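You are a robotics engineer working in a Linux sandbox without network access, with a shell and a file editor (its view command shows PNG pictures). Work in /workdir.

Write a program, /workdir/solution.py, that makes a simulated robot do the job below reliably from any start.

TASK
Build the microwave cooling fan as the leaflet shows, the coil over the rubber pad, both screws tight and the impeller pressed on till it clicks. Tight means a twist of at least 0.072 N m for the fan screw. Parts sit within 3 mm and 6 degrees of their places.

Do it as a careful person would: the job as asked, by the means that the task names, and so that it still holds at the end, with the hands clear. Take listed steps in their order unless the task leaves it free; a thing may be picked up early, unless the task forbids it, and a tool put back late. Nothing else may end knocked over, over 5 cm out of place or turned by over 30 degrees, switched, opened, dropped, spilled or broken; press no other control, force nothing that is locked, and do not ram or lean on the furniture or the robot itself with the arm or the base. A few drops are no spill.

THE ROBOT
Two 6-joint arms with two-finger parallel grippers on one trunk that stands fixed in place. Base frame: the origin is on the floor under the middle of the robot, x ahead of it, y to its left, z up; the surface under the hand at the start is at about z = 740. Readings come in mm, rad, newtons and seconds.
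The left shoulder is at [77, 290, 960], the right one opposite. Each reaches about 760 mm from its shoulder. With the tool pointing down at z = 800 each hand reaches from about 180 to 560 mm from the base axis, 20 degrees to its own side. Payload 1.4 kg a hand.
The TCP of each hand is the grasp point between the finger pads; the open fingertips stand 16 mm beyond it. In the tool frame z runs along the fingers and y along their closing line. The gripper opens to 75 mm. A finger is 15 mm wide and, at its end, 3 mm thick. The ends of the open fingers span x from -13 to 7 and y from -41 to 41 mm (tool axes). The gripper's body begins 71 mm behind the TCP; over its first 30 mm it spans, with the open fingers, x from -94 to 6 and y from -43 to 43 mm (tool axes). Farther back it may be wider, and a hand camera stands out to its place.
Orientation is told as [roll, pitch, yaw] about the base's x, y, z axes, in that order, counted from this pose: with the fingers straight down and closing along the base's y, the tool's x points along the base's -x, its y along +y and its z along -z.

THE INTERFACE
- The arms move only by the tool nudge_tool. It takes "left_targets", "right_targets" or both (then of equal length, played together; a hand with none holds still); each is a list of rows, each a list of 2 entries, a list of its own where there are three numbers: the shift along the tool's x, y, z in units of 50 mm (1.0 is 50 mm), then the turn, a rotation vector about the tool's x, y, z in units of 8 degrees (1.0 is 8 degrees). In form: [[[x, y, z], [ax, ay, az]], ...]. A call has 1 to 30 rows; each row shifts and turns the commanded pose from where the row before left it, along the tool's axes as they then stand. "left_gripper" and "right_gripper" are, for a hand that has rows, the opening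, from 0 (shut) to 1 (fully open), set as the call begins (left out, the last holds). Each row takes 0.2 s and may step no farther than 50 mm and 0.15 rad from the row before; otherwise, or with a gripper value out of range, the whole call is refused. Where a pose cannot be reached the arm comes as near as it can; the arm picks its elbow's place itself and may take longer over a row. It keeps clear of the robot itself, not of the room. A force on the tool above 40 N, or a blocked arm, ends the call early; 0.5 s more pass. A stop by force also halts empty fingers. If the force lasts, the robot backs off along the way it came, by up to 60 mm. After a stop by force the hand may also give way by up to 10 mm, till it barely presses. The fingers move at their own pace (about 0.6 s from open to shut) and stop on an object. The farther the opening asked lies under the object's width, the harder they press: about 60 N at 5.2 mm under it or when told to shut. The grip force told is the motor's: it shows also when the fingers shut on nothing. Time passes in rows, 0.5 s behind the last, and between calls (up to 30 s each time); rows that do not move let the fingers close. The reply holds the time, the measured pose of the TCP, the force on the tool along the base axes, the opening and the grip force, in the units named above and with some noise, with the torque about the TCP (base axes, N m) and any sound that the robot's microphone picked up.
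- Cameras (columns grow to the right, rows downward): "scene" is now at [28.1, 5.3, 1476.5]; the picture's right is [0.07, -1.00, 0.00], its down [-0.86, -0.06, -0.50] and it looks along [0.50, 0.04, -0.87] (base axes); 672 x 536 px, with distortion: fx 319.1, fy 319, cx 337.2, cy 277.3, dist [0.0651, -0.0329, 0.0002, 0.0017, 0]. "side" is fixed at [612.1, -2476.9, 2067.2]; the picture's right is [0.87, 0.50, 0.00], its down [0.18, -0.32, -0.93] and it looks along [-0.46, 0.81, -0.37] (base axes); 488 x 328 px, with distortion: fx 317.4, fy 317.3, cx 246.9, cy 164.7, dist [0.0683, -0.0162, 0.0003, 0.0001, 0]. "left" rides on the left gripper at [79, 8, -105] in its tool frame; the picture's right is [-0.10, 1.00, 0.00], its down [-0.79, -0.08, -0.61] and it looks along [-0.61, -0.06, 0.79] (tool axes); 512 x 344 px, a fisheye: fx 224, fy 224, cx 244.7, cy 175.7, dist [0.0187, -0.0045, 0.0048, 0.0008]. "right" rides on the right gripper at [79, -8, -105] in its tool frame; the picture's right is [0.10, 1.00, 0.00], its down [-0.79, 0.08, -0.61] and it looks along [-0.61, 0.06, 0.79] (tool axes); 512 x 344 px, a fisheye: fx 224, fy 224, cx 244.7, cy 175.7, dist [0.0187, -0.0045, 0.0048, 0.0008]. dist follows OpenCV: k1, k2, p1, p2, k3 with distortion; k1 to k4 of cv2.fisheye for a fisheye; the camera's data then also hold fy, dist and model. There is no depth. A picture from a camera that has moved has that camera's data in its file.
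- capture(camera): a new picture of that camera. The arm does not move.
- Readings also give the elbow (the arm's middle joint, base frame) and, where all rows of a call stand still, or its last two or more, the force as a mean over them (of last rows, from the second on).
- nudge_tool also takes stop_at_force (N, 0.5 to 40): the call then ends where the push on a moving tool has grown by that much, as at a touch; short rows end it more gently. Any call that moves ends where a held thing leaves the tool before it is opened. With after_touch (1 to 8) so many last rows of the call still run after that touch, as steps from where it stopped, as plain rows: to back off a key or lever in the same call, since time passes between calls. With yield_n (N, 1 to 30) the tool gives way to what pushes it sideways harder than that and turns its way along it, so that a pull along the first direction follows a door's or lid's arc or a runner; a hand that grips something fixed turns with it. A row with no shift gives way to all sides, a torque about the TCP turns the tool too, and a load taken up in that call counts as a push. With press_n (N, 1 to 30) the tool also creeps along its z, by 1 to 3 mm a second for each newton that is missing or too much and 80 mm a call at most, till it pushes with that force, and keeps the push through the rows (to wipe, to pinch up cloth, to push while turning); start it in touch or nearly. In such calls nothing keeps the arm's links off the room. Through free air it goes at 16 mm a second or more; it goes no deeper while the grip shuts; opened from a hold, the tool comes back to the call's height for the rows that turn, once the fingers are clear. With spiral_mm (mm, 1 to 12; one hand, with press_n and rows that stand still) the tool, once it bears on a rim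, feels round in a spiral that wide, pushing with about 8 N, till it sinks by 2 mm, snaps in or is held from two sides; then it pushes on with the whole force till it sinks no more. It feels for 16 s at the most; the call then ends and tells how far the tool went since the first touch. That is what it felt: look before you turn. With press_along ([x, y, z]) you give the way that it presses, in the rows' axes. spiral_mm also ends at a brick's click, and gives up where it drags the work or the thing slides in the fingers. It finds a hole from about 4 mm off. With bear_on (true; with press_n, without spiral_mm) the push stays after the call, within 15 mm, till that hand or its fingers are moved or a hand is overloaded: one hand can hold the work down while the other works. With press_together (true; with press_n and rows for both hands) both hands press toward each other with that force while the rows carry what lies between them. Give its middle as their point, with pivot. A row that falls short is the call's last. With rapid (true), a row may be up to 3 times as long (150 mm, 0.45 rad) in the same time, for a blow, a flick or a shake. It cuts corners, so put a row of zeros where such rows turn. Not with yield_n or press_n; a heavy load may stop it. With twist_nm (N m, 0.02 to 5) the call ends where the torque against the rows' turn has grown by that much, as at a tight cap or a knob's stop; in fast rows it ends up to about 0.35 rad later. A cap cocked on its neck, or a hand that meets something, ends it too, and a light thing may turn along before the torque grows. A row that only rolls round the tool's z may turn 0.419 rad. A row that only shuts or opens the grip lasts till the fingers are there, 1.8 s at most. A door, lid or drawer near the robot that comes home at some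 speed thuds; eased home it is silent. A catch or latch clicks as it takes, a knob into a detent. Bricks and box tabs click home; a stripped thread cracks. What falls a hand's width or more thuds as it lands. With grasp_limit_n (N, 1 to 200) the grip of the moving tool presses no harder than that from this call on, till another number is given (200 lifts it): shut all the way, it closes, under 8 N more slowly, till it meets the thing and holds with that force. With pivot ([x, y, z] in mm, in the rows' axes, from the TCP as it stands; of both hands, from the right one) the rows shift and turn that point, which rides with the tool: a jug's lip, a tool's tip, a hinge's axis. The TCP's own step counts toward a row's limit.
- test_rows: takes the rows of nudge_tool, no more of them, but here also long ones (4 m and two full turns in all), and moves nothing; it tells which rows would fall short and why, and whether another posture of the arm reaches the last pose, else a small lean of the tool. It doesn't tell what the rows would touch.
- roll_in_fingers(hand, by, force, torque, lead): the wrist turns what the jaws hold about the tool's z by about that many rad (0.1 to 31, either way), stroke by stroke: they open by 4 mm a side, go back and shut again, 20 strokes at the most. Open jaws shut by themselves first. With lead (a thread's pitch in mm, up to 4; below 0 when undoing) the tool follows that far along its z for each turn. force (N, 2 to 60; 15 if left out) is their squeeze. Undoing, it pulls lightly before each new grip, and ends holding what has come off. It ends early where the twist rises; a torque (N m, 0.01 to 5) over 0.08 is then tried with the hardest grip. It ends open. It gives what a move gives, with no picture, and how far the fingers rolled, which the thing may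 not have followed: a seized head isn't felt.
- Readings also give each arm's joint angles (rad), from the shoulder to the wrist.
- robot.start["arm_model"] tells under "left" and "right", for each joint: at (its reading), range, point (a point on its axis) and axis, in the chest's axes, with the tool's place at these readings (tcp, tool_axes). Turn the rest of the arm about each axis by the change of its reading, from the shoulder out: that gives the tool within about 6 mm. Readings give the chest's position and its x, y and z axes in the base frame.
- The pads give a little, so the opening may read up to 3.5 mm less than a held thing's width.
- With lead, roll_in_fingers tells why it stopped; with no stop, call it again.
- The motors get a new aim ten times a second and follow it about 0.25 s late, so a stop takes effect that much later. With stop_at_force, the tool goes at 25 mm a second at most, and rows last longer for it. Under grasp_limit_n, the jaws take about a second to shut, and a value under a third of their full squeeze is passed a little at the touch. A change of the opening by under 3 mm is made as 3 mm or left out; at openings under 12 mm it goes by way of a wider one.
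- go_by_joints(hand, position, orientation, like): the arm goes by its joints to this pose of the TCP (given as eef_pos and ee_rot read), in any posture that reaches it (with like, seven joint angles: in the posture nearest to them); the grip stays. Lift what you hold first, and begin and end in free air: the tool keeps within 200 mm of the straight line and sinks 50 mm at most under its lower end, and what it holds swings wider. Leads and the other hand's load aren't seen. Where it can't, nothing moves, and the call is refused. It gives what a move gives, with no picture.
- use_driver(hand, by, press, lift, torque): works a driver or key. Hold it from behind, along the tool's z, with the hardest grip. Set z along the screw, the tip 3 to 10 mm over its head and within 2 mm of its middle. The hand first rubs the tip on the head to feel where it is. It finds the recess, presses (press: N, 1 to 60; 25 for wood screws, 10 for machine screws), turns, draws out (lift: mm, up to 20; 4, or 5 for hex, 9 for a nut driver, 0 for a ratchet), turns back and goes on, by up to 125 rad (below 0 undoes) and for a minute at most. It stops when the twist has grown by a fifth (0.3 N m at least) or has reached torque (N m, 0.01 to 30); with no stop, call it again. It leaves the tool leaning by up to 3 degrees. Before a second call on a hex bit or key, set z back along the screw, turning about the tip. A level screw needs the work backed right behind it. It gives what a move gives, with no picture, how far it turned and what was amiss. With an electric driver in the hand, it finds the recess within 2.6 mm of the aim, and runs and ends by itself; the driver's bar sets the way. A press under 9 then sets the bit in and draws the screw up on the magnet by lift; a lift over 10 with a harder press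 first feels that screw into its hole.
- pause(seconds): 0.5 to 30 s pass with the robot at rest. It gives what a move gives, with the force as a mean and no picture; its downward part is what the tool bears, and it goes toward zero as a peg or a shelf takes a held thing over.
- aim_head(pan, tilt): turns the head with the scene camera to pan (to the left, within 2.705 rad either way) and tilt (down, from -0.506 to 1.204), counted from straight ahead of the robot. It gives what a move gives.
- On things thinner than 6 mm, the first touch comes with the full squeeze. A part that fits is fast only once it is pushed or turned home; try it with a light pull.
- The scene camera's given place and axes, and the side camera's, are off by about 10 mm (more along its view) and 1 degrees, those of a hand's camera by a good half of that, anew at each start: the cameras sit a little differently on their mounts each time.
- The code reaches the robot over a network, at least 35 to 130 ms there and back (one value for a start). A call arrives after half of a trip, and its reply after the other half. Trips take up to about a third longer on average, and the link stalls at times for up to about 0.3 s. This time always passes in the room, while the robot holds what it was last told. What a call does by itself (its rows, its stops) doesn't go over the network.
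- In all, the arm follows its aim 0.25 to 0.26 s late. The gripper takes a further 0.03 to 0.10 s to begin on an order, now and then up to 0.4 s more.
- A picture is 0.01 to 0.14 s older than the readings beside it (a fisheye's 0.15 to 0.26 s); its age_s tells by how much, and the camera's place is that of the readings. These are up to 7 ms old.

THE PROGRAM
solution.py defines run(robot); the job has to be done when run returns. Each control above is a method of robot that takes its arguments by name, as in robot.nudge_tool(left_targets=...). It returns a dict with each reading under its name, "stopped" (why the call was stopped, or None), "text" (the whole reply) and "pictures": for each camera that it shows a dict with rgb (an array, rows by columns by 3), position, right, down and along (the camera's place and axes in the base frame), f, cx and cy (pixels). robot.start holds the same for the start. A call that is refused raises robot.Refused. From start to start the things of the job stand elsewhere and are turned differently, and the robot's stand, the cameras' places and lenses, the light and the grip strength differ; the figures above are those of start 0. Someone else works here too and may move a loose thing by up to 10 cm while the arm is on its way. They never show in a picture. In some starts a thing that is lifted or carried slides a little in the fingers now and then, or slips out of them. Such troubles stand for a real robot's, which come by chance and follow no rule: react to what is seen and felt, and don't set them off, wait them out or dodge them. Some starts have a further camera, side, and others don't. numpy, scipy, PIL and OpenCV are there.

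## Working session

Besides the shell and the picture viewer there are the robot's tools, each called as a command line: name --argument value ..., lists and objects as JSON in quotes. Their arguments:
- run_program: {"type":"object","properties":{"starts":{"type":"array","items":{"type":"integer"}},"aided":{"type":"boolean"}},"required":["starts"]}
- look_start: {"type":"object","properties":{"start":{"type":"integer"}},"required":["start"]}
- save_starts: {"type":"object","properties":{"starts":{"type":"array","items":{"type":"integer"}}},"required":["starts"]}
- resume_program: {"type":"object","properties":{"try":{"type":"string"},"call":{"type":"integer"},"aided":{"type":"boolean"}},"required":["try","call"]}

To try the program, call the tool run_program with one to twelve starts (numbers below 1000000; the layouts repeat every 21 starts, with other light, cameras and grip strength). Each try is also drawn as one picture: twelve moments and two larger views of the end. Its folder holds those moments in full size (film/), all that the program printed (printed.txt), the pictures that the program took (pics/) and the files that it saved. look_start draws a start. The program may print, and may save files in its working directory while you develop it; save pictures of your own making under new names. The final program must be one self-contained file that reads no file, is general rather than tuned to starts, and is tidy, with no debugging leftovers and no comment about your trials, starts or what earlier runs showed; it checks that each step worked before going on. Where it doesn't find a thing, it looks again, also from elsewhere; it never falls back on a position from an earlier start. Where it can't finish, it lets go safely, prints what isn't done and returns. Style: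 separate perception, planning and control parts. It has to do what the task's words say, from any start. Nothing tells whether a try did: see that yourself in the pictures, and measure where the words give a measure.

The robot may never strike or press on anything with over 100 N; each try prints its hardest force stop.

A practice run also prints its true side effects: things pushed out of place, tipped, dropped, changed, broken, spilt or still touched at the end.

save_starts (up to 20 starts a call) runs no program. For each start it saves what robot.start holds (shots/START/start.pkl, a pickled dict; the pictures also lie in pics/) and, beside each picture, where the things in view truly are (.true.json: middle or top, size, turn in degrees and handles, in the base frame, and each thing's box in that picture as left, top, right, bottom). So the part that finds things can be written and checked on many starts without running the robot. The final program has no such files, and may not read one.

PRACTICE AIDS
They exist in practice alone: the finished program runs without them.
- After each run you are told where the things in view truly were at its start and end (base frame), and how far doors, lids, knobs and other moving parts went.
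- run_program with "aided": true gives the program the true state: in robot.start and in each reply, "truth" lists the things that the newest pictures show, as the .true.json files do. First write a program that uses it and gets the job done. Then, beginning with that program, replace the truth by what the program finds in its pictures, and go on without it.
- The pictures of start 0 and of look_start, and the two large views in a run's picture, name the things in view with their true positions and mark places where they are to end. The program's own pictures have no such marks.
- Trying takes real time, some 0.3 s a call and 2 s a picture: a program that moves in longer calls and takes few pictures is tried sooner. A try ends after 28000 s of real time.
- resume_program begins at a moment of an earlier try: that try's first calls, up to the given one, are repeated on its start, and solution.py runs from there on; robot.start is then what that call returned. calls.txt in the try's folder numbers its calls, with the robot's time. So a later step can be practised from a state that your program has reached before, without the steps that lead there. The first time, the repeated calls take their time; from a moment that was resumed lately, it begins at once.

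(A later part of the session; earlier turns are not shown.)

run_program --starts '[375,368,358,360,361,364,366,367,370,372,374,376]' --aided true

```text
start 375: the program ran to its end; ended at 1393 s after 821 calls; force stops 0; side effects: none; picture: runs/031_start375/film.png
truly, at the start (base frame, mm): fan base middle [545.0, 25.0, 776.0], turned -179.0 degrees; rubber grommet middle [622.0, 241.0, 745.0], turned -59.0 degrees; brass spacer middle [302.0, 235.0, 745.0], turned -171.0 degrees; brass spacer middle [572.0, -125.0, 745.0], turned -81.0 degrees; rubber grommet middle [302.0, 187.0, 745.0], turned -136.0 degrees; brass spacer middle [396.0, 59.0, 745.0], turned 83.0 degrees; brass spacer middle [387.0, 150.0, 745.0], turned -84.0 degrees; flat bearing bridge middle [322.0, 299.0, 744.0], turned -60.0 degrees; fan rotor middle [440.0, 127.0, 781.0], turned -130.0 degrees; fan stator middle [419.0, 253.0, 754.0], turned 72.0 degrees; blue bearing bridge middle [319.0, 120.0, 746.0], turned 167.0 degrees; thrust collar middle [442.0, 15.0, 745.0], turned -124.0 degrees; fan impeller middle [321.0, -101.0, 753.0], turned 8.0 degrees; fan screw block middle [442.0, -150.0, 748.0], turned -90.0 degrees; rotor block middle [552.0, 240.0, 749.0], turned -90.0 degrees; stator rest middle [496.0, 360.0, 745.0], turned -90.0 degrees
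truly, at the end (base frame, mm): fan base middle [488.0, 117.0, 776.0], turned 158.0 degrees; rubber grommet middle [510.0, 111.0, 757.0], turned 167.0 degrees; fan rotor middle [490.0, 120.0, 799.0], turned -133.0 degrees; fan stator middle [484.0, 106.0, 789.0], turned 158.0 degrees; blue bearing bridge middle [490.0, 120.0, 814.0], turned 158.0 degrees; fan impeller middle [490.0, 121.0, 844.0], turned 47.0 degrees; stator rest middle [496.0, 360.0, 745.0], turned -90.0 degrees; green screwdriver middle [507.0, -262.0, 755.0], turned -19.0 degrees; fan screw block middle [442.0, -150.0, 748.0], turned -90.0 degrees; rotor block middle [552.0, 240.0, 749.0], turned -90.0 degrees
The fan is built.

start 368: the program ran to its end; ended at 1457 s after 832 calls; force stops 0; side effects: none; picture: runs/031_start368/film.png
truly, at the start (base frame, mm): fan base middle [341.0, 111.0, 776.0], turned 6.0 degrees; rubber grommet middle [514.0, 247.0, 745.0], turned -45.0 degrees; brass spacer middle [266.0, -97.0, 745.0], turned 13.0 degrees; brass spacer middle [462.0, 84.0, 745.0], turned 152.0 degrees; rubber grommet middle [377.0, 3.0, 745.0], turned -102.0 degrees; brass spacer middle [194.0, 207.0, 745.0], turned -71.0 degrees; flat bearing bridge middle [332.0, 247.0, 744.0], turned -139.0 degrees; fan rotor middle [214.0, 311.0, 781.0], turned 121.0 degrees; fan stator middle [325.0, 467.0, 754.0], turned -12.0 degrees; blue bearing bridge middle [539.0, 66.0, 746.0], turned -31.0 degrees; thrust collar middle [208.0, 19.0, 745.0], turned 150.0 degrees; fan impeller middle [494.0, -123.0, 753.0], turned -87.0 degrees; fan screw middle [265.0, -38.0, 744.0], turned 50.0 degrees; stator rest middle [396.0, 360.0, 745.0], turned -90.0 degrees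; fan screw block middle [342.0, -150.0, 748.0], turned -90.0 degrees; rotor block middle [452.0, 240.0, 749.0], turned -90.0 degrees
truly, at the end (base frame, mm): fan base middle [341.0, 111.0, 776.0], turned 6.0 degrees; flat bearing bridge middle [341.0, 108.0, 766.0], turned -174.0 degrees; fan rotor middle [341.0, 108.0, 799.0], turned 97.0 degrees; fan stator middle [340.0, 122.0, 789.0], turned 6.0 degrees; blue bearing bridge middle [341.0, 108.0, 814.0], turned 8.0 degrees; thrust collar middle [341.0, 108.0, 825.0], turned -19.0 degrees; fan impeller middle [343.0, 108.0, 844.0], turned -55.0 degrees; fan screw middle [364.0, 111.0, 811.0], turned -173.0 degrees; fan screw middle [319.0, 106.0, 811.0], turned 48.0 degrees; green screwdriver middle [309.0, -280.0, 755.0], turned -10.0 degrees; stator rest middle [396.0, 360.0, 745.0], turned -90.0 degrees; rotor block middle [452.0, 240.0, 749.0], turned -90.0 degrees; fan screw block middle [342.0, -150.0, 748.0], turned -90.0 degrees
Trouble: the screw does not go onto the blue bridge.
The fan is built.

start 358: the program ran to its end; ended at 1332 s after 754 calls; force stops 0; side effects: none; picture: runs/031_start358/film.png
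truly, at the start (base frame, mm): fan base middle [462.0, -37.0, 776.0], turned -91.0 degrees; rubber grommet middle [271.0, -81.0, 745.0], turned -16.0 degrees; brass spacer middle [360.0, -179.0, 745.0], turned -62.0 degrees; brass spacer middle [370.0, 218.0, 745.0], turned 91.0 degrees; rubber grommet middle [249.0, -10.0, 745.0], turned -174.0 degrees; brass spacer middle [370.0, 108.0, 745.0], turned 52.0 degrees; brass spacer middle [272.0, 249.0, 745.0], turned 45.0 degrees; flat bearing bridge middle [350.0, 290.0, 744.0], turned -164.0 degrees; fan rotor middle [305.0, 163.0, 781.0], turned 53.0 degrees; fan stator middle [338.0, -3.0, 754.0], turned 166.0 degrees; blue bearing bridge middle [231.0, 125.0, 746.0], turned -88.0 degrees; thrust collar middle [333.0, -88.0, 745.0], turned -10.0 degrees; fan impeller middle [523.0, -188.0, 753.0], turned 81.0 degrees; fan screw middle [369.0, -134.0, 744.0], turned -176.0 degrees; fan screw middle [428.0, -185.0, 744.0], turned 96.0 degrees; stator rest middle [446.0, 260.0, 745.0], turned -90.0 degrees
truly, at the end (base frame, mm): fan base middle [462.0, -37.0, 776.0], turned -92.0 degrees; rubber grommet middle [460.0, -15.0, 757.0], turned 30.0 degrees; brass spacer middle [460.0, -15.0, 775.0], turned -10.0 degrees; brass spacer middle [461.0, -14.0, 803.0], turned -123.0 degrees; rubber grommet middle [458.0, -60.0, 757.0], turned 40.0 degrees; brass spacer middle [459.0, -60.0, 775.0], turned 39.0 degrees; brass spacer middle [459.0, -60.0, 803.0], turned 70.0 degrees; flat bearing bridge middle [459.0, -37.0, 766.0], turned 89.0 degrees; fan rotor middle [459.0, -37.0, 799.0], turned 82.0 degrees; fan stator middle [473.0, -37.0, 789.0], turned -92.0 degrees; blue bearing bridge middle [459.0, -37.0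, 814.0], turned -91.0 degrees; thrust collar middle [459.0, -37.0, 825.0], turned 34.0 degrees; fan impeller middle [457.0, -38.0, 844.0], turned 168.0 degrees; fan screw middle [460.0, -15.0, 811.0], turned 39.0 degrees; fan screw middle [459.0, -60.0, 811.0], turned -108.0 degrees; green screwdriver middle [493.0, -377.0, 755.0], turned 31.0 degrees
Trouble: the fingers have missed the screw's head.
Trouble: the right hand has lost its hold.
The fan is built.

start 360: the program ran to its end; ended at 1455 s after 838 calls; force stops 0; side effects: none; picture: runs/031_start360/film.png
truly, at the start (base frame, mm): fan base middle [467.0, 5.0, 776.0], turned -104.0 degrees; rubber grommet middle [524.0, -150.0, 745.0], turned 86.0 degrees; rubber grommet middle [421.0, 165.0, 745.0], turned 102.0 degrees; brass spacer middle [309.0, -1.0, 745.0], turned -4.0 degrees; brass spacer middle [490.0, -131.0, 745.0], turned -111.0 degrees; flat bearing bridge middle [386.0, 345.0, 744.0], turned -15.0 degrees; fan rotor middle [618.0, 49.0, 781.0], turned 17.0 degrees; fan stator middle [469.0, 292.0, 758.0], turned -36.0 degrees; blue bearing bridge middle [403.0, -116.0, 746.0], turned -20.0 degrees; thrust collar middle [619.0, -40.0, 745.0], turned -169.0 degrees; fan impeller middle [539.0, -234.0, 753.0], turned -12.0 degrees; fan screw middle [326.0, -118.0, 744.0], turned 144.0 degrees; green screwdriver middle [424.0, -402.0, 755.0], turned 25.0 degrees; stator rest middle [486.0, 249.0, 745.0], turned -89.0 degrees; fan screw block middle [442.0, -250.0, 748.0], turned -90.0 degrees; rotor block middle [552.0, 140.0, 749.0], turned -90.0 degrees
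truly, at the end (base frame, mm): fan base middle [466.0, 7.0, 776.0], turned -102.0 degrees; rubber grommet middle [458.0, -15.0, 757.0], turned 112.0 degrees; brass spacer middle [458.0, -15.0, 803.0], turned -101.0 degrees; brass spacer middle [468.0, 28.0, 803.0], turned 123.0 degrees; rubber grommet middle [468.0, 29.0, 757.0], turned 91.0 degrees; brass spacer middle [458.0, -15.0, 775.0], turned 79.0 degrees; flat bearing bridge middle [463.0, 7.0, 766.0], turned -102.0 degrees; fan rotor middle [462.0, 7.0, 799.0], turned -53.0 degrees; fan stator middle [477.0, 4.0, 789.0], turned -102.0 degrees; blue bearing bridge middle [462.0, 7.0, 814.0], turned -102.0 degrees; thrust collar middle [462.0, 7.0, 825.0], turned -93.0 degrees; fan impeller middle [464.0, 7.0, 844.0], turned -29.0 degrees; fan screw middle [468.0, 29.0, 811.0], turned 3.0 degrees; fan screw middle [458.0, -15.0, 811.0], turned -151.0 degrees; green screwdriver middle [424.0, -402.0, 755.0], turned 25.0 degrees; fan screw block middle [442.0, -250.0, 748.0], turned -90.0 degrees
The fan is built.

start 361: the program ran to its end; ended at 1483 s after 832 calls; force stops 0; side effects: none; picture: runs/031_start361/film.png
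truly, at the start (base frame, mm): fan base middle [453.0, -78.0, 776.0], turned -136.0 degrees; rubber grommet middle [528.0, 200.0, 745.0], turned -42.0 degrees; brass spacer middle [560.0, 27.0, 745.0], turned 66.0 degrees; brass spacer middle [293.0, -72.0, 745.0], turned 43.0 degrees; rubber grommet middle [518.0, 126.0, 745.0], turned -144.0 degrees; brass spacer middle [569.0, -81.0, 745.0], turned -110.0 degrees; brass spacer middle [541.0, -1.0, 745.0], turned -63.0 degrees; flat bearing bridge middle [437.0, 172.0, 744.0], turned 40.0 degrees; fan rotor middle [373.0, 31.0, 781.0], turned 97.0 degrees; fan stator middle [608.0, 232.0, 754.0], turned -71.0 degrees; blue bearing bridge middle [267.0, -149.0, 746.0], turned -120.0 degrees; thrust collar middle [526.0, 59.0, 745.0], turned 84.0 degrees; fan impeller middle [391.0, -223.0, 753.0], turned -29.0 degrees; fan screw middle [318.0, 70.0, 744.0], turned -2.0 degrees; fan screw block middle [277.0, -206.0, 748.0], turned -135.0 degrees; green screwdriver middle [269.0, -360.0, 755.0], turned -19.0 degrees
truly, at the end (base frame, mm): fan base middle [451.0, -76.0, 776.0], turned -135.0 degrees; rubber grommet middle [465.0, -58.0, 757.0], turned -104.0 degrees; brass spacer middle [433.0, -90.0, 803.0], turned 136.0 degrees; rubber grommet middle [434.0, -90.0, 757.0], turned -122.0 degrees; brass spacer middle [465.0, -58.0, 803.0], turned -89.0 degrees; brass spacer middle [433.0, -90.0, 775.0], turned -126.0 degrees; flat bearing bridge middle [449.0, -75.0, 766.0], turned 45.0 degrees; fan rotor middle [449.0, -74.0, 799.0], turned -98.0 degrees; fan stator middle [459.0, -85.0, 789.0], turned -136.0 degrees; blue bearing bridge middle [449.0, -74.0, 814.0], turned -134.0 degrees; thrust collar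 middle [449.0, -74.0, 825.0], turned 164.0 degrees; fan impeller middle [450.0, -73.0, 844.0], turned 12.0 degrees; fan screw middle [465.0, -59.0, 811.0], turned -75.0 degrees; fan screw middle [434.0, -91.0, 811.0], turned 171.0 degrees; green screwdriver middle [269.0, -360.0, 755.0], turned -19.0 degrees; fan screw block middle [277.0, -206.0, 748.0], turned -135.0 degrees
The fan is built.

start 364: the program ran to its end; ended at 1865 s after 1105 calls; force stops 0; side effects: none; picture: runs/031_start364/film.png
truly, at the start (base frame, mm): fan base middle [488.0, -106.0, 776.0], turned 95.0 degrees; rubber grommet middle [518.0, -244.0, 745.0], turned -116.0 degrees; brass spacer middle [474.0, 84.0, 745.0], turned -84.0 degrees; brass spacer middle [614.0, 47.0, 745.0], turned 127.0 degrees; rubber grommet middle [390.0, -90.0, 745.0], turned 137.0 degrees; brass spacer middle [308.0, 100.0, 745.0], turned 110.0 degrees; brass spacer middle [430.0, -273.0, 745.0], turned 56.0 degrees; flat bearing bridge middle [614.0, -100.0, 744.0], turned 164.0 degrees; fan rotor middle [389.0, -204.0, 781.0], turned 107.0 degrees; fan stator middle [323.0, 206.0, 754.0], turned 168.0 degrees; blue bearing bridge middle [380.0, -364.0, 746.0], turned 80.0 degrees; thrust collar middle [298.0, -20.0, 745.0], turned 127.0 degrees; fan impeller middle [569.0, -339.0, 753.0], turned -153.0 degrees; fan screw middle [321.0, -337.0, 743.0], turned -110.0 degrees; fan screw block middle [442.0, -350.0, 748.0], turned -90.0 degrees; stator rest middle [496.0, 160.0, 745.0], turned -90.0 degrees
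truly, at the end (base frame, mm): fan base middle [488.0, -105.0, 776.0], turned 95.0 degrees; rubber grommet middle [489.0, -83.0, 757.0], turned 98.0 degrees; brass spacer middle [492.0, -128.0, 803.0], turned -27.0 degrees; brass spacer middle [489.0, -83.0, 803.0], turned 82.0 degrees; rubber grommet middle [493.0, -128.0, 757.0], turned -16.0 degrees; brass spacer middle [489.0, -82.0, 775.0], turned -49.0 degrees; brass spacer middle [493.0, -127.0, 775.0], turned 74.0 degrees; flat bearing bridge middle [491.0, -105.0, 766.0], turned -85.0 degrees; fan rotor middle [491.0, -105.0, 799.0], turned -54.0 degrees; fan stator middle [476.0, -106.0, 789.0], turned 94.0 degrees; blue bearing bridge middle [491.0, -105.0, 814.0], turned -85.0 degrees; fan impeller middle [489.0, -105.0, 844.0], turned 157.0 degrees; fan screw middle [493.0, -128.0, 811.0], turned 98.0 degrees; fan screw middle [489.0, -83.0, 811.0], turned -153.0 degrees; green screwdriver middle [364.0, -497.0, 755.0], turned 19.0 degrees; fan screw block middle [442.0, -350.0, 748.0], turned -90.0 degrees
Trouble: the blue bridge does not go onto the base.
Trouble: the blue bridge does not go onto the base.
Trouble: the screw is not in its place.
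Trouble: the right hand has lost its hold.
The fan is built.

start 366: the program ran to its end; ended at 1100 s after 535 calls; force stops 0; side effects: none; picture: runs/031_start366/film.png
truly, at the start (base frame, mm): fan base middle [459.0, 21.0, 776.0], turned -86.0 degrees; rubber grommet middle [490.0, 129.0, 745.0], turned 171.0 degrees; brass spacer middle [314.0, 276.0, 745.0], turned -176.0 degrees; rubber grommet middle [337.0, 379.0, 745.0], turned -160.0 degrees; brass spacer middle [352.0, -34.0, 745.0], turned -118.0 degrees; flat bearing bridge middle [305.0, 24.0, 744.0], turned -74.0 degrees; fan rotor middle [362.0, 181.0, 781.0], turned 172.0 degrees; fan stator middle [411.0, 355.0, 754.0], turned 129.0 degrees; blue bearing bridge middle [310.0, 151.0, 746.0], turned -107.0 degrees; thrust collar middle [370.0, -119.0, 745.0], turned -38.0 degrees; fan impeller middle [564.0, -158.0, 753.0], turned -88.0 degrees; stator rest middle [496.0, 310.0, 745.0], turned -90.0 degrees; fan screw block middle [442.0, -200.0, 748.0], turned -90.0 degrees; green screwdriver middle [553.0, -317.0, 755.0], turned 27.0 degrees; rotor block middle [552.0, 190.0, 749.0], turned -90.0 degrees
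truly, at the end (base frame, mm): fan base middle [458.0, 21.0, 776.0], turned -86.0 degrees; rubber grommet middle [454.0, 44.0, 757.0], turned 130.0 degrees; brass spacer middle [595.0, 413.0, 745.0], turned -54.0 degrees; rubber grommet middle [464.0, 28.0, 761.0], turned -77.0 degrees; brass spacer middle [566.0, -7.0, 745.0], turned 118.0 degrees; brass spacer middle [352.0, -34.0, 745.0], turned -118.0 degrees; flat bearing bridge middle [305.0, 24.0, 744.0], turned -74.0 degrees; fan rotor middle [362.0, 181.0, 781.0], turned 172.0 degrees; fan stator middle [411.0, 355.0, 754.0], turned 129.0 degrees; blue bearing bridge middle [310.0, 151.0, 746.0], turned -107.0 degrees; thrust collar middle [370.0, -119.0, 745.0], turned -38.0 degrees; fan impeller middle [564.0, -158.0, 753.0], turned -88.0 degrees; fan screw middle [552.0, -68.0, 743.0], turned -56.0 degrees; fan screw middle [588.0, 50.0, 744.0], turned 114.0 degrees; stator rest middle [496.0, 310.0, 745.0], turned -90.0 degrees; green screwdriver middle [553.0, -317.0, 755.0], turned 27.0 degrees
Trouble: the grommet does not go onto the base.
Trouble: the grommet is not where it was.
Trouble: the fingers did not get hold of the grommet.
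Trouble: the grommet is not in its place.
Trouble: no grommet lies within reach.
Trouble: no grommet lies within reach.
Trouble: no grommet lies within reach.
Trouble: no grommet lies within reach.
Trouble: no grommet lies within reach.
Trouble: no grommet lies within reach.
Trouble: no grommet lies within reach.
Trouble: no grommet lies within reach.
Trouble: no grommet lies within reach.
Trouble: no grommet lies within reach.
Given up, as no grommet lies within reach. Not done: fit the grommet; fit the flat bridge; fit the spacer; fit the spacer; fit the rotor; fit the stator; fit the spacer; fit the spacer; fit the blue bridge; fit the screw; fit the screw; tighten a screw; tighten a screw; fit the collar; fit the impeller.

start 367: the program ran to its end; ended at 1462 s after 822 calls; force stops 1, the hardest at 40 N; side effects: none; picture: runs/031_start367/film.png
truly, at the start (base frame, mm): fan base middle [484.0, -38.0, 776.0], turned -93.0 degrees; rubber grommet middle [744.0, 168.0, 745.0], turned -44.0 degrees; brass spacer middle [427.0, 363.0, 745.0], turned 55.0 degrees; rubber grommet middle [504.0, 117.0, 745.0], turned -5.0 degrees; brass spacer middle [424.0, 221.0, 745.0], turned -105.0 degrees; brass spacer middle [535.0, -179.0, 745.0], turned -83.0 degrees; flat bearing bridge middle [611.0, 61.0, 744.0], turned 77.0 degrees; fan rotor middle [345.0, 280.0, 781.0], turned 162.0 degrees; fan stator middle [585.0, 282.0, 758.0], turned 110.0 degrees; blue bearing bridge middle [378.0, -100.0, 746.0], turned 107.0 degrees; thrust collar middle [349.0, 103.0, 745.0], turned 149.0 degrees; fan impeller middle [389.0, -269.0, 753.0], turned -21.0 degrees; fan screw middle [330.0, -106.0, 743.0], turned -70.0 degrees; fan screw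 block middle [492.0, -250.0, 748.0], turned -90.0 degrees; stator rest middle [533.0, 255.0, 745.0], turned -94.0 degrees; green screwdriver middle [480.0, -405.0, 755.0], turned -1.0 degrees
truly, at the end (base frame, mm): fan base middle [484.0, -38.0, 776.0], turned -93.0 degrees; rubber grommet middle [480.0, -61.0, 757.0], turned 39.0 degrees; brass spacer middle [483.0, -15.0, 803.0], turned -147.0 degrees; brass spacer middle [480.0, -61.0, 803.0], turned -21.0 degrees; rubber grommet middle [483.0, -15.0, 757.0], turned -77.0 degrees; brass spacer middle [480.0, -60.0, 775.0], turned -14.0 degrees; brass spacer middle [482.0, -15.0, 775.0], turned -134.0 degrees; flat bearing bridge middle [481.0, -37.0, 766.0], turned 87.0 degrees; fan rotor middle [481.0, -37.0, 799.0], turned 159.0 degrees; fan stator middle [496.0, -38.0, 789.0], turned -93.0 degrees; blue bearing bridge middle [481.0, -38.0, 814.0], turned 87.0 degrees; thrust collar middle [481.0, -38.0, 825.0], turned 137.0 degrees; fan impeller middle [480.0, -39.0, 844.0], turned -173.0 degrees; fan screw middle [483.0, -15.0, 811.0], turned 49.0 degrees; fan screw middle [481.0, -60.0, 811.0], turned -115.0 degrees; green screwdriver middle [480.0, -405.0, 755.0], turned -1.0 degrees
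Trouble: the left arm was stopped: stopped in row 6 (left hand): the force on the tool passed its limit at 40 N (the readings are from after the stop); the commanded pose is now the measured one.
The fan is built.

start 370: the program ran to its end; ended at 1456 s after 828 calls; force stops 0; side effects: none; picture: runs/031_start370/film.png
truly, at the start (base frame, mm): fan base middle [441.0, 102.0, 776.0], turned 147.0 degrees; rubber grommet middle [407.0, 348.0, 745.0], turned 50.0 degrees; brass spacer middle [314.0, 175.0, 745.0], turned 25.0 degrees; brass spacer middle [458.0, -48.0, 745.0], turned 35.0 degrees; rubber grommet middle [303.0, 123.0, 745.0], turned 11.0 degrees; brass spacer middle [420.0, 409.0, 745.0], turned 100.0 degrees; flat bearing bridge middle [625.0, 104.0, 744.0], turned -93.0 degrees; fan rotor middle [345.0, 375.0, 781.0], turned -74.0 degrees; fan stator middle [448.0, 264.0, 754.0], turned -16.0 degrees; blue bearing bridge middle [346.0, -30.0, 746.0], turned 4.0 degrees; thrust collar middle [326.0, 217.0, 745.0], turned 177.0 degrees; fan impeller middle [593.0, -80.0, 753.0], turned -106.0 degrees; fan screw middle [341.0, -138.0, 743.0], turned -89.0 degrees; green screwdriver middle [367.0, -285.0, 755.0], turned -19.0 degrees; stator rest middle [496.0, 360.0, 745.0], turned -90.0 degrees; rotor block middle [552.0, 240.0, 749.0], turned -90.0 degrees
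truly, at the end (base frame, mm): fan base middle [441.0, 103.0, 776.0], turned 147.0 degrees; flat bearing bridge middle [442.0, 105.0, 766.0], turned -33.0 degrees; fan stator middle [434.0, 93.0, 789.0], turned 146.0 degrees; blue bearing bridge middle [443.0, 105.0, 814.0], turned -32.0 degrees; fan impeller middle [441.0, 104.0, 844.0], turned 175.0 degrees; green screwdriver middle [367.0, -285.0, 755.0], turned -19.0 degrees; stator rest middle [496.0, 360.0, 745.0], turned -90.0 degrees; rotor block middle [552.0, 240.0, 749.0], turned -90.0 degrees; fan screw block middle [442.0, -150.0, 748.0], turned -90.0 degrees
Trouble: the fingers did not get hold of the screw.
Trouble: the right hand has lost its hold.
Trouble: the fingers did not get hold of the screw.
Trouble: the impeller is not where it was.
The fan is built.

start 372: the program ran to its end; ended at 1355 s after 780 calls; force stops 0; side effects: none; picture: runs/031_start372/film.png
truly, at the start (base frame, mm): fan base middle [421.0, -202.0, 776.0], turned 89.0 degrees; rubber grommet middle [382.0, 60.0, 745.0], turned -59.0 degrees; brass spacer middle [401.0, -69.0, 745.0], turned -39.0 degrees; brass spacer middle [496.0, -9.0, 745.0], turned 55.0 degrees; rubber grommet middle [312.0, -53.0, 745.0], turned 153.0 degrees; brass spacer middle [363.0, -64.0, 745.0], turned 146.0 degrees; flat bearing bridge middle [297.0, 77.0, 744.0], turned 20.0 degrees; fan rotor middle [408.0, 121.0, 781.0], turned 163.0 degrees; fan stator middle [448.0, 266.0, 754.0], turned 151.0 degrees; blue bearing bridge middle [288.0, -284.0, 746.0], turned -113.0 degrees; thrust collar middle [314.0, -111.0, 745.0], turned -89.0 degrees; fan impeller middle [581.0, -279.0, 753.0], turned -2.0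 degrees; fan screw block middle [442.0, -350.0, 748.0], turned -90.0 degrees; green screwdriver middle [445.0, -480.0, 755.0], turned 14.0 degrees; stator rest middle [496.0, 160.0, 745.0], turned -90.0 degrees; rotor block middle [552.0, 40.0, 749.0], turned -90.0 degrees
truly, at the end (base frame, mm): fan base middle [422.0, -202.0, 776.0], turned 88.0 degrees; brass spacer middle [424.0, -224.0, 775.0], turned -58.0 degrees; rubber grommet middle [423.0, -225.0, 757.0], turned -1.0 degrees; brass spacer middle [423.0, -225.0, 803.0], turned 22.0 degrees; flat bearing bridge middle [424.0, -202.0, 766.0], turned 89.0 degrees; fan rotor middle [424.0, -202.0, 799.0], turned -138.0 degrees; fan stator middle [410.0, -201.0, 789.0], turned 88.0 degrees; blue bearing bridge middle [425.0, -201.0, 814.0], turned -92.0 degrees; thrust collar middle [425.0, -201.0, 825.0], turned -73.0 degrees; fan impeller middle [425.0, -203.0, 844.0], turned -138.0 degrees; fan screw middle [424.0, -224.0, 811.0], turned -89.0 degrees; fan screw middle [425.0, -179.0, 811.0], turned -4.0 degrees; green screwdriver middle [445.0, -480.0, 755.0], turned 14.0 degrees; fan screw block middle [442.0, -350.0, 748.0], turned -90.0 degrees; stator rest middle [496.0, 160.0, 745.0], turned -90.0 degrees
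The fan is built.

start 374: the program ran to its end; ended at 1306 s after 742 calls; force stops 0; side effects: none; picture: runs/031_start374/film.png
truly, at the start (base frame, mm): fan base middle [470.0, 100.0, 776.0], turned 3.0 degrees; rubber grommet middle [302.0, 170.0, 745.0], turned -12.0 degrees; brass spacer middle [329.0, 315.0, 745.0], turned -155.0 degrees; rubber grommet middle [584.0, 318.0, 745.0], turned 170.0 degrees; brass spacer middle [390.0, -71.0, 745.0], turned -11.0 degrees; flat bearing bridge middle [451.0, 220.0, 744.0], turned 39.0 degrees; fan rotor middle [349.0, 131.0, 781.0], turned -26.0 degrees; fan stator middle [481.0, 377.0, 758.0], turned -118.0 degrees; blue bearing bridge middle [432.0, -6.0, 746.0], turned 149.0 degrees; thrust collar middle [302.0, 39.0, 745.0], turned 34.0 degrees; fan impeller middle [570.0, -132.0, 753.0], turned -162.0 degrees; fan screw middle [292.0, -3.0, 743.0], turned 161.0 degrees; stator rest middle [453.0, 337.0, 745.0], turned -75.0 degrees; fan screw block middle [442.0, -150.0, 748.0], turned -90.0 degrees; rotor block middle [552.0, 240.0, 749.0], turned -90.0 degrees; green screwdriver middle [443.0, -303.0, 755.0], turned 15.0 degrees
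truly, at the end (base frame, mm): fan base middle [470.0, 100.0, 776.0], turned 3.0 degrees; fan rotor middle [471.0, 97.0, 799.0], turned -53.0 degrees; fan stator middle [470.0, 111.0, 789.0], turned 3.0 degrees; blue bearing bridge middle [471.0, 97.0, 814.0], turned -178.0 degrees; thrust collar middle [470.0, 97.0, 825.0], turned 53.0 degrees; fan impeller middle [471.0, 95.0, 844.0], turned -130.0 degrees; fan screw middle [493.0, 98.0, 811.0], turned -166.0 degrees; fan screw middle [448.0, 96.0, 811.0], turned -107.0 degrees; stator rest middle [453.0, 337.0, 745.0], turned -75.0 degrees; green screwdriver middle [443.0, -303.0, 755.0], turned 15.0 degrees; rotor block middle [552.0, 240.0, 749.0], turned -90.0 degrees; fan screw block middle [442.0, -150.0, 748.0], turned -90.0 degrees
Trouble: the fingers did not get hold of the screw.
Trouble: the screw is not where it was.
The fan is built.

start 376: the program ran to its end; ended at 1423 s after 797 calls; force stops 0; side effects: none; picture: runs/031_start376/film.png
truly, at the start (base frame, mm): fan base middle [472.0, -26.0, 776.0], turned 170.0 degrees; rubber grommet middle [647.0, 357.0, 745.0], turned -31.0 degrees; brass spacer middle [536.0, 78.0, 745.0], turned 99.0 degrees; brass spacer middle [489.0, 77.0, 745.0], turned -80.0 degrees; rubber grommet middle [325.0, 183.0, 745.0], turned -90.0 degrees; brass spacer middle [382.0, 252.0, 745.0], turned -76.0 degrees; brass spacer middle [318.0, 120.0, 745.0], turned 91.0 degrees; flat bearing bridge middle [434.0, 358.0, 744.0], turned -10.0 degrees; fan rotor middle [378.0, 167.0, 781.0], turned -63.0 degrees; fan stator middle [676.0, 259.0, 754.0], turned 155.0 degrees; blue bearing bridge middle [356.0, -177.0, 746.0], turned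 -151.0 degrees; fan impeller middle [551.0, -227.0, 753.0], turned -92.0 degrees; fan screw block middle [442.0, -250.0, 748.0], turned -90.0 degrees; stator rest middle [496.0, 260.0, 745.0], turned -90.0 degrees; green screwdriver middle [416.0, -402.0, 755.0], turned 9.0 degrees
truly, at the end (base frame, mm): fan base middle [472.0, -26.0, 776.0], turned 170.0 degrees; brass spacer middle [451.0, -19.0, 803.0], turned 125.0 degrees; brass spacer middle [495.0, -28.0, 803.0], turned -119.0 degrees; rubber grommet middle [450.0, -19.0, 757.0], turned 34.0 degrees; brass spacer middle [450.0, -19.0, 775.0], turned 50.0 degrees; flat bearing bridge middle [472.0, -23.0, 766.0], turned -11.0 degrees; fan rotor middle [472.0, -23.0, 799.0], turned -164.0 degrees; fan stator middle [470.0, -37.0, 789.0], turned 170.0 degrees; blue bearing bridge middle [473.0, -23.0, 814.0], turned 170.0 degrees; thrust collar middle [473.0, -23.0, 825.0], turned 38.0 degrees; fan impeller middle [470.0, -23.0, 844.0], turned 138.0 degrees; fan screw middle [495.0, -27.0, 811.0], turned -56.0 degrees; fan screw middle [450.0, -19.0, 811.0], turned -137.0 degrees; green screwdriver middle [416.0, -402.0, 755.0], turned 9.0 degrees; fan screw block middle [442.0, -250.0, 748.0], turned -90.0 degrees; stator rest middle [496.0, 260.0, 745.0], turned -90.0 degrees
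The fan is built.
```

```bash
cd /workdir; ls runs | tail -15; grep -n -i -E "CHECKPOINT|trouble|not |grommet" runs/031_start366/say.txt | cut -c1-200 | head -80
```

```text
029_start353
029_start354
030_start354
031_start358
031_start360
031_start361
031_start364
031_start366
031_start367
031_start368
031_start370
031_start372
031_start374
031_start375
031_start376
1:CHECKPOINT 0 call 70 t 144.9 cpu 25
29:CHECKPOINT g call 113 t 244.0 cpu 42
30:[113] PLAN grommet left  cost 0.4 [321.05 390.14 745.85] tilt 0.00 0.00 J6 1.6 -1.5 bend 2.09 1.12 grip 18 askew -0.00
31:  ~ [116] resight grommet q0.85 n86 d [3.  0.9 0.1] [0 0 0] colour 0.61
33:  ~ [118] resight grommet q0.26 n80 d [-2.9 -0.1 -0. ] [0 0 0] colour 0.00
36:  ~ [121] resight grommet q0.26 n70 d [-3.7 -4.3  0. ] [0 0 0] colour 0.00
40:  ~ [125] held grommet q0.24 n36 d [-0.1 -0.  -0.4] [0 0 0]  [ 0.58 -0.   15.89]
44:  ~ [127] held grommet q0.17 n36 d [-0.   0.  -0.1] [0 0 0]  [ 0.55  0.01 15.75]
51:  ~ [131] held grommet q0.10 n36 d [ 0. -0.  0.] [0 0 0]  [ 0.56  0.01 15.79]
55:  ~ [134] held grommet q0.19 n32 d [-0.  -0.  -0.2] [0 0 0]  [ 0.08 -0.03 16.29]
64:  ~ [140] held grommet q0.13 n35 d [-0.  -0.  -0.2] [0 0 0]  [ 0.05 -0.04 16.12]
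68:  ~ [143] held grommet q0.14 n32 d [-0.1  0.  -0.3] [0 0 0]  [-0.11 -0.04 15.96]
76:  ~ [148] held grommet q0.15 n32 d [ 0.  -0.   0.2] [0 0 0]  [-0.06 -0.06 16.2 ]
80:  ~ [151] held grommet q0.10 n32 d [ 0.  -0.   0.1] [0 0 0]  [-0.06 -0.06 16.39]
87:  ~ [155] held grommet q0.10 n32 d [ 0.1 -0.   0.3] [0 0 0]  [-0.01 -0.07 16.71]
91:  ~ [158] held grommet q0.12 n36 d [0.  0.  0.3] [0 0 0]  [ 0.25 -0.05 16.64]
100:  ~ [165] held grommet q0.13 n36 d [-0.  -0.  -0.1] [0 0 0]  [ 0.23 -0.05 16.55]
104:  ~ [168] held grommet q0.12 n36 d [-0.  -0.  -0.2] [0 0 0]  [ 0.36 -0.05 16.07]
111:  ~ [172] held grommet q0.15 n36 d [0.  0.  0.3] [0 0 0]  [ 0.4  -0.03 16.34]
115:  ~ [175] held grommet q0.10 n36 d [-0.   0.  -0.1] [0 0 0]  [ 0.66 -0.01 15.73]
122:  ~ [179] held grommet q0.12 n36 d [ 0.1 -0.   0.3] [0 0 0]  [ 0.72 -0.02 16.05]
125:[180] TROUBLE the grommet does not go onto the base
126:   truth: base [459.0, 21.0, 776.0] -86.0 0 grommet(-22 -2 91 y147 t90)
127:  ~ [184] held grommet q0.13 n36 d [ 0.  -0.   0.2] [0 0 0]  [ 0.92 -0.01 15.94]
128:[188] PLAN grommet left  cost 0.6 [350.25  50.74 745.12] tilt 0.20 0.20 J6 0.9 1.2 bend 1.59 1.08 grip 18 askew -0.00
129:  ~ [190] resight grommet q0.28 n87 d [-2.1 -2.1 -0. ] [0 0 0] colour 0.26
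130:  ~ [190] resight grommet q0.16 n87 d [ 0.3 -0.9  0. ] [0 0 0] colour 0.23
131:[190] TROUBLE the grommet is not where it was
133:[218] PLAN grommet left  cost 0.7 [482.44 144.46 745.65] tilt 0.20 0.20 J6 0.5 1.2 bend 1.19 1.08 grip 18 askew -0.00
134:  ~ [221] resight grommet q0.80 n86 d [ 2.  -0.5 -0.1] [0 0 0] colour 0.72
136:  ~ [223] resight grommet q0.74 n86 d [ 0.6 -0.1 -0.1] [0 0 0] colour 0.74
139:  ~ [226] resight grommet q0.74 n86 d [-0.  -0.2 -0.4] [0 0 0] colour 0.70
143:  ~ [230] resight grommet q0.72 n86 d [-0.1 -0.2 -0.4] [0 0 0] colour 0.68
147:  ~ [234] held grommet q0.47 n51 d [-0.1  0.1 -0.3] [0 0 0]  [ 2.76  0.07 16.93]
151:  ~ [236] held grommet q0.47 n51 d [-0.   0.  -0.1] [0 1 0]  [ 2.73  0.08 16.85]
159:  ~ [241] held grommet q0.52 n53 d [0.  0.  0.1] [0 0 0]  [ 2.75  0.11 16.9 ]
165:  ~ [246] built grommet q0.80 n65 d [-0.3 -0.4  0. ] [0 0 0] colour 0.53
166:   truth: base [459.0, 21.0, 776.0] -86.0 0 grommet(-22 -3 17 y-143 t0)
167:CHECKPOINT 1 call 246 t 491.7 cpu 50
168:[246] PLAN grommet left  cost 0.7 [347.02  51.26 745.12] tilt 0.00 0.00 J6 -1.6 1.6 bend 1.61 0.83 grip 18 askew -0.00
169:  ~ [248] resight grommet q0.27 n87 d [4.2 1.2 0. ] [0 0 0] colour 0.60
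170:  ~ [248] resight grommet q0.29 n87 d [ 4.3  2.3 -0. ] [0 0 0] colour 0.62
172:  ~ [250] resight grommet q0.23 n86 d [-0.1 -2.   0. ] [0 0 0] colour 0.61
175:  ~ [253] resight grommet q0.24 n86 d [ 0.1 -1.3 -0. ] [0 0 0] colour 0.72
178:[254] TROUBLE the fingers did not get hold of the grommet
179:   truth: base [459.0, 21.0, 776.0] -86.0 0 grommet(-22 -3 17 y-143 t0)
180:[257] PLAN grommet left  cost 0.7 [351.42  53.73 745.12] tilt 0.10 0.10 J6 0.4 1.6 bend 1.17 0.82 grip 18 askew -0.00
181:  ~ [259] resight grommet q0.31 n86 d [ 0.3 -3.4  0. ] [0 0 0] colour 0.53
184:  ~ [263] resight grommet q0.29 n86 d [-1.  -1.5 -0. ] [0 0 0] colour 0.54
187:  ~ [266] resight grommet q0.28 n86 d [1.1 0.1 0. ] [0 0 0] colour 0.53
192:  ~ [271] resight grommet q0.24 n86 d [-0.1  1.  -0. ] [0 0 0] colour 0.45
196:  ~ [275] held grommet q0.23 n64 d [ 0.  -0.1  0. ] [0 0 0]  [ 0.49 -0.09 18.  ]
200:  ~ [277] held grommet q0.23 n63 d [ 0.  -0.   0.2] [0 0 0]  [ 0.53 -0.13 18.2 ]
209:  ~ [283] built grommet q0.06 n40 d [-0. -0.  0.] [0 0 0] colour 0.00
211:  ~ [289] built grommet q0.08 n45 d [-0. -0.  0.] [0 0 0] colour 0.00
213:  ~ [289] built grommet q0.11 n47 d [ 0.  0. -0.] [0 0 0] colour 0.00
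214:[289] TROUBLE the grommet is not in its place
215:   truth: base [458.0, 21.0, 776.0] -86.0 0 grommet(-23 -2 17 y-144 t0) grommet(-7 6 21 y9 t90)
216:[313] TROUBLE no grommet lies within reach
217:   truth: base [458.0, 21.0, 776.0] -86.0 0 grommet(-23 -2 17 y-144 t0) grommet(-7 6 21 y9 t90)
218:[337] TROUBLE no grommet lies within reach
219:   truth: base [458.0, 21.0, 776.0] -86.0 0 grommet(-23 -2 17 y-144 t0) grommet(-7 6 21 y9 t90)
220:[361] TROUBLE no grommet lies within reach
221:   truth: base [458.0, 21.0, 776.0] -86.0 0 grommet(-23 -2 17 y-144 t0) grommet(-7 6 21 y9 t90)
222:[385] TROUBLE no grommet lies within reach
223:   truth: base [458.0, 21.0, 776.0] -86.0 0 grommet(-23 -2 17 y-144 t0) grommet(-7 6 21 y9 t90)
224:[409] TROUBLE no grommet lies within reach
225:   truth: base [458.0, 21.0, 776.0] -86.0 0 grommet(-23 -2 17 y-144 t0) grommet(-7 6 21 y9 t90)
226:[435] TROUBLE no grommet lies within reach
227:   truth: base [458.0, 21.0, 776.0] -86.0 0 grommet(-7 6 21 y9 t90)
228:[459] TROUBLE no grommet lies within reach
229:   truth: base [458.0, 21.0, 776.0] -86.0 0 grommet(-23 -2 17 y-144 t0) grommet(-7 6 21 y9 t90)
230:[483] TROUBLE no grommet lies within reach
231:   truth: base [458.0, 21.0, 776.0] -86.0 0 grommet(-23 -2 17 y-144 t0) grommet(-7 6 21 y9 t90)
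232:[507] TROUBLE no grommet lies within reach
233:   truth: base [458.0, 21.0, 776.0] -86.0 0 grommet(-23 -2 17 y-144 t0) grommet(-7 6 21 y9 t90)
234:[531] TROUBLE no grommet lies within reach
235:   truth: base [458.0, 21.0, 776.0] -86.0 0 grommet(-23 -2 17 y-144 t0) grommet(-7 6 21 y9 t90)
237:   truth: base [458.0, 21.0, 776.0] -86.0 0 grommet(-23 -2 17 y-144 t0) grommet(-7 6 21 y9 t90)
238:CHECKPOINT end call 535 t 1099.7 cpu 75
```

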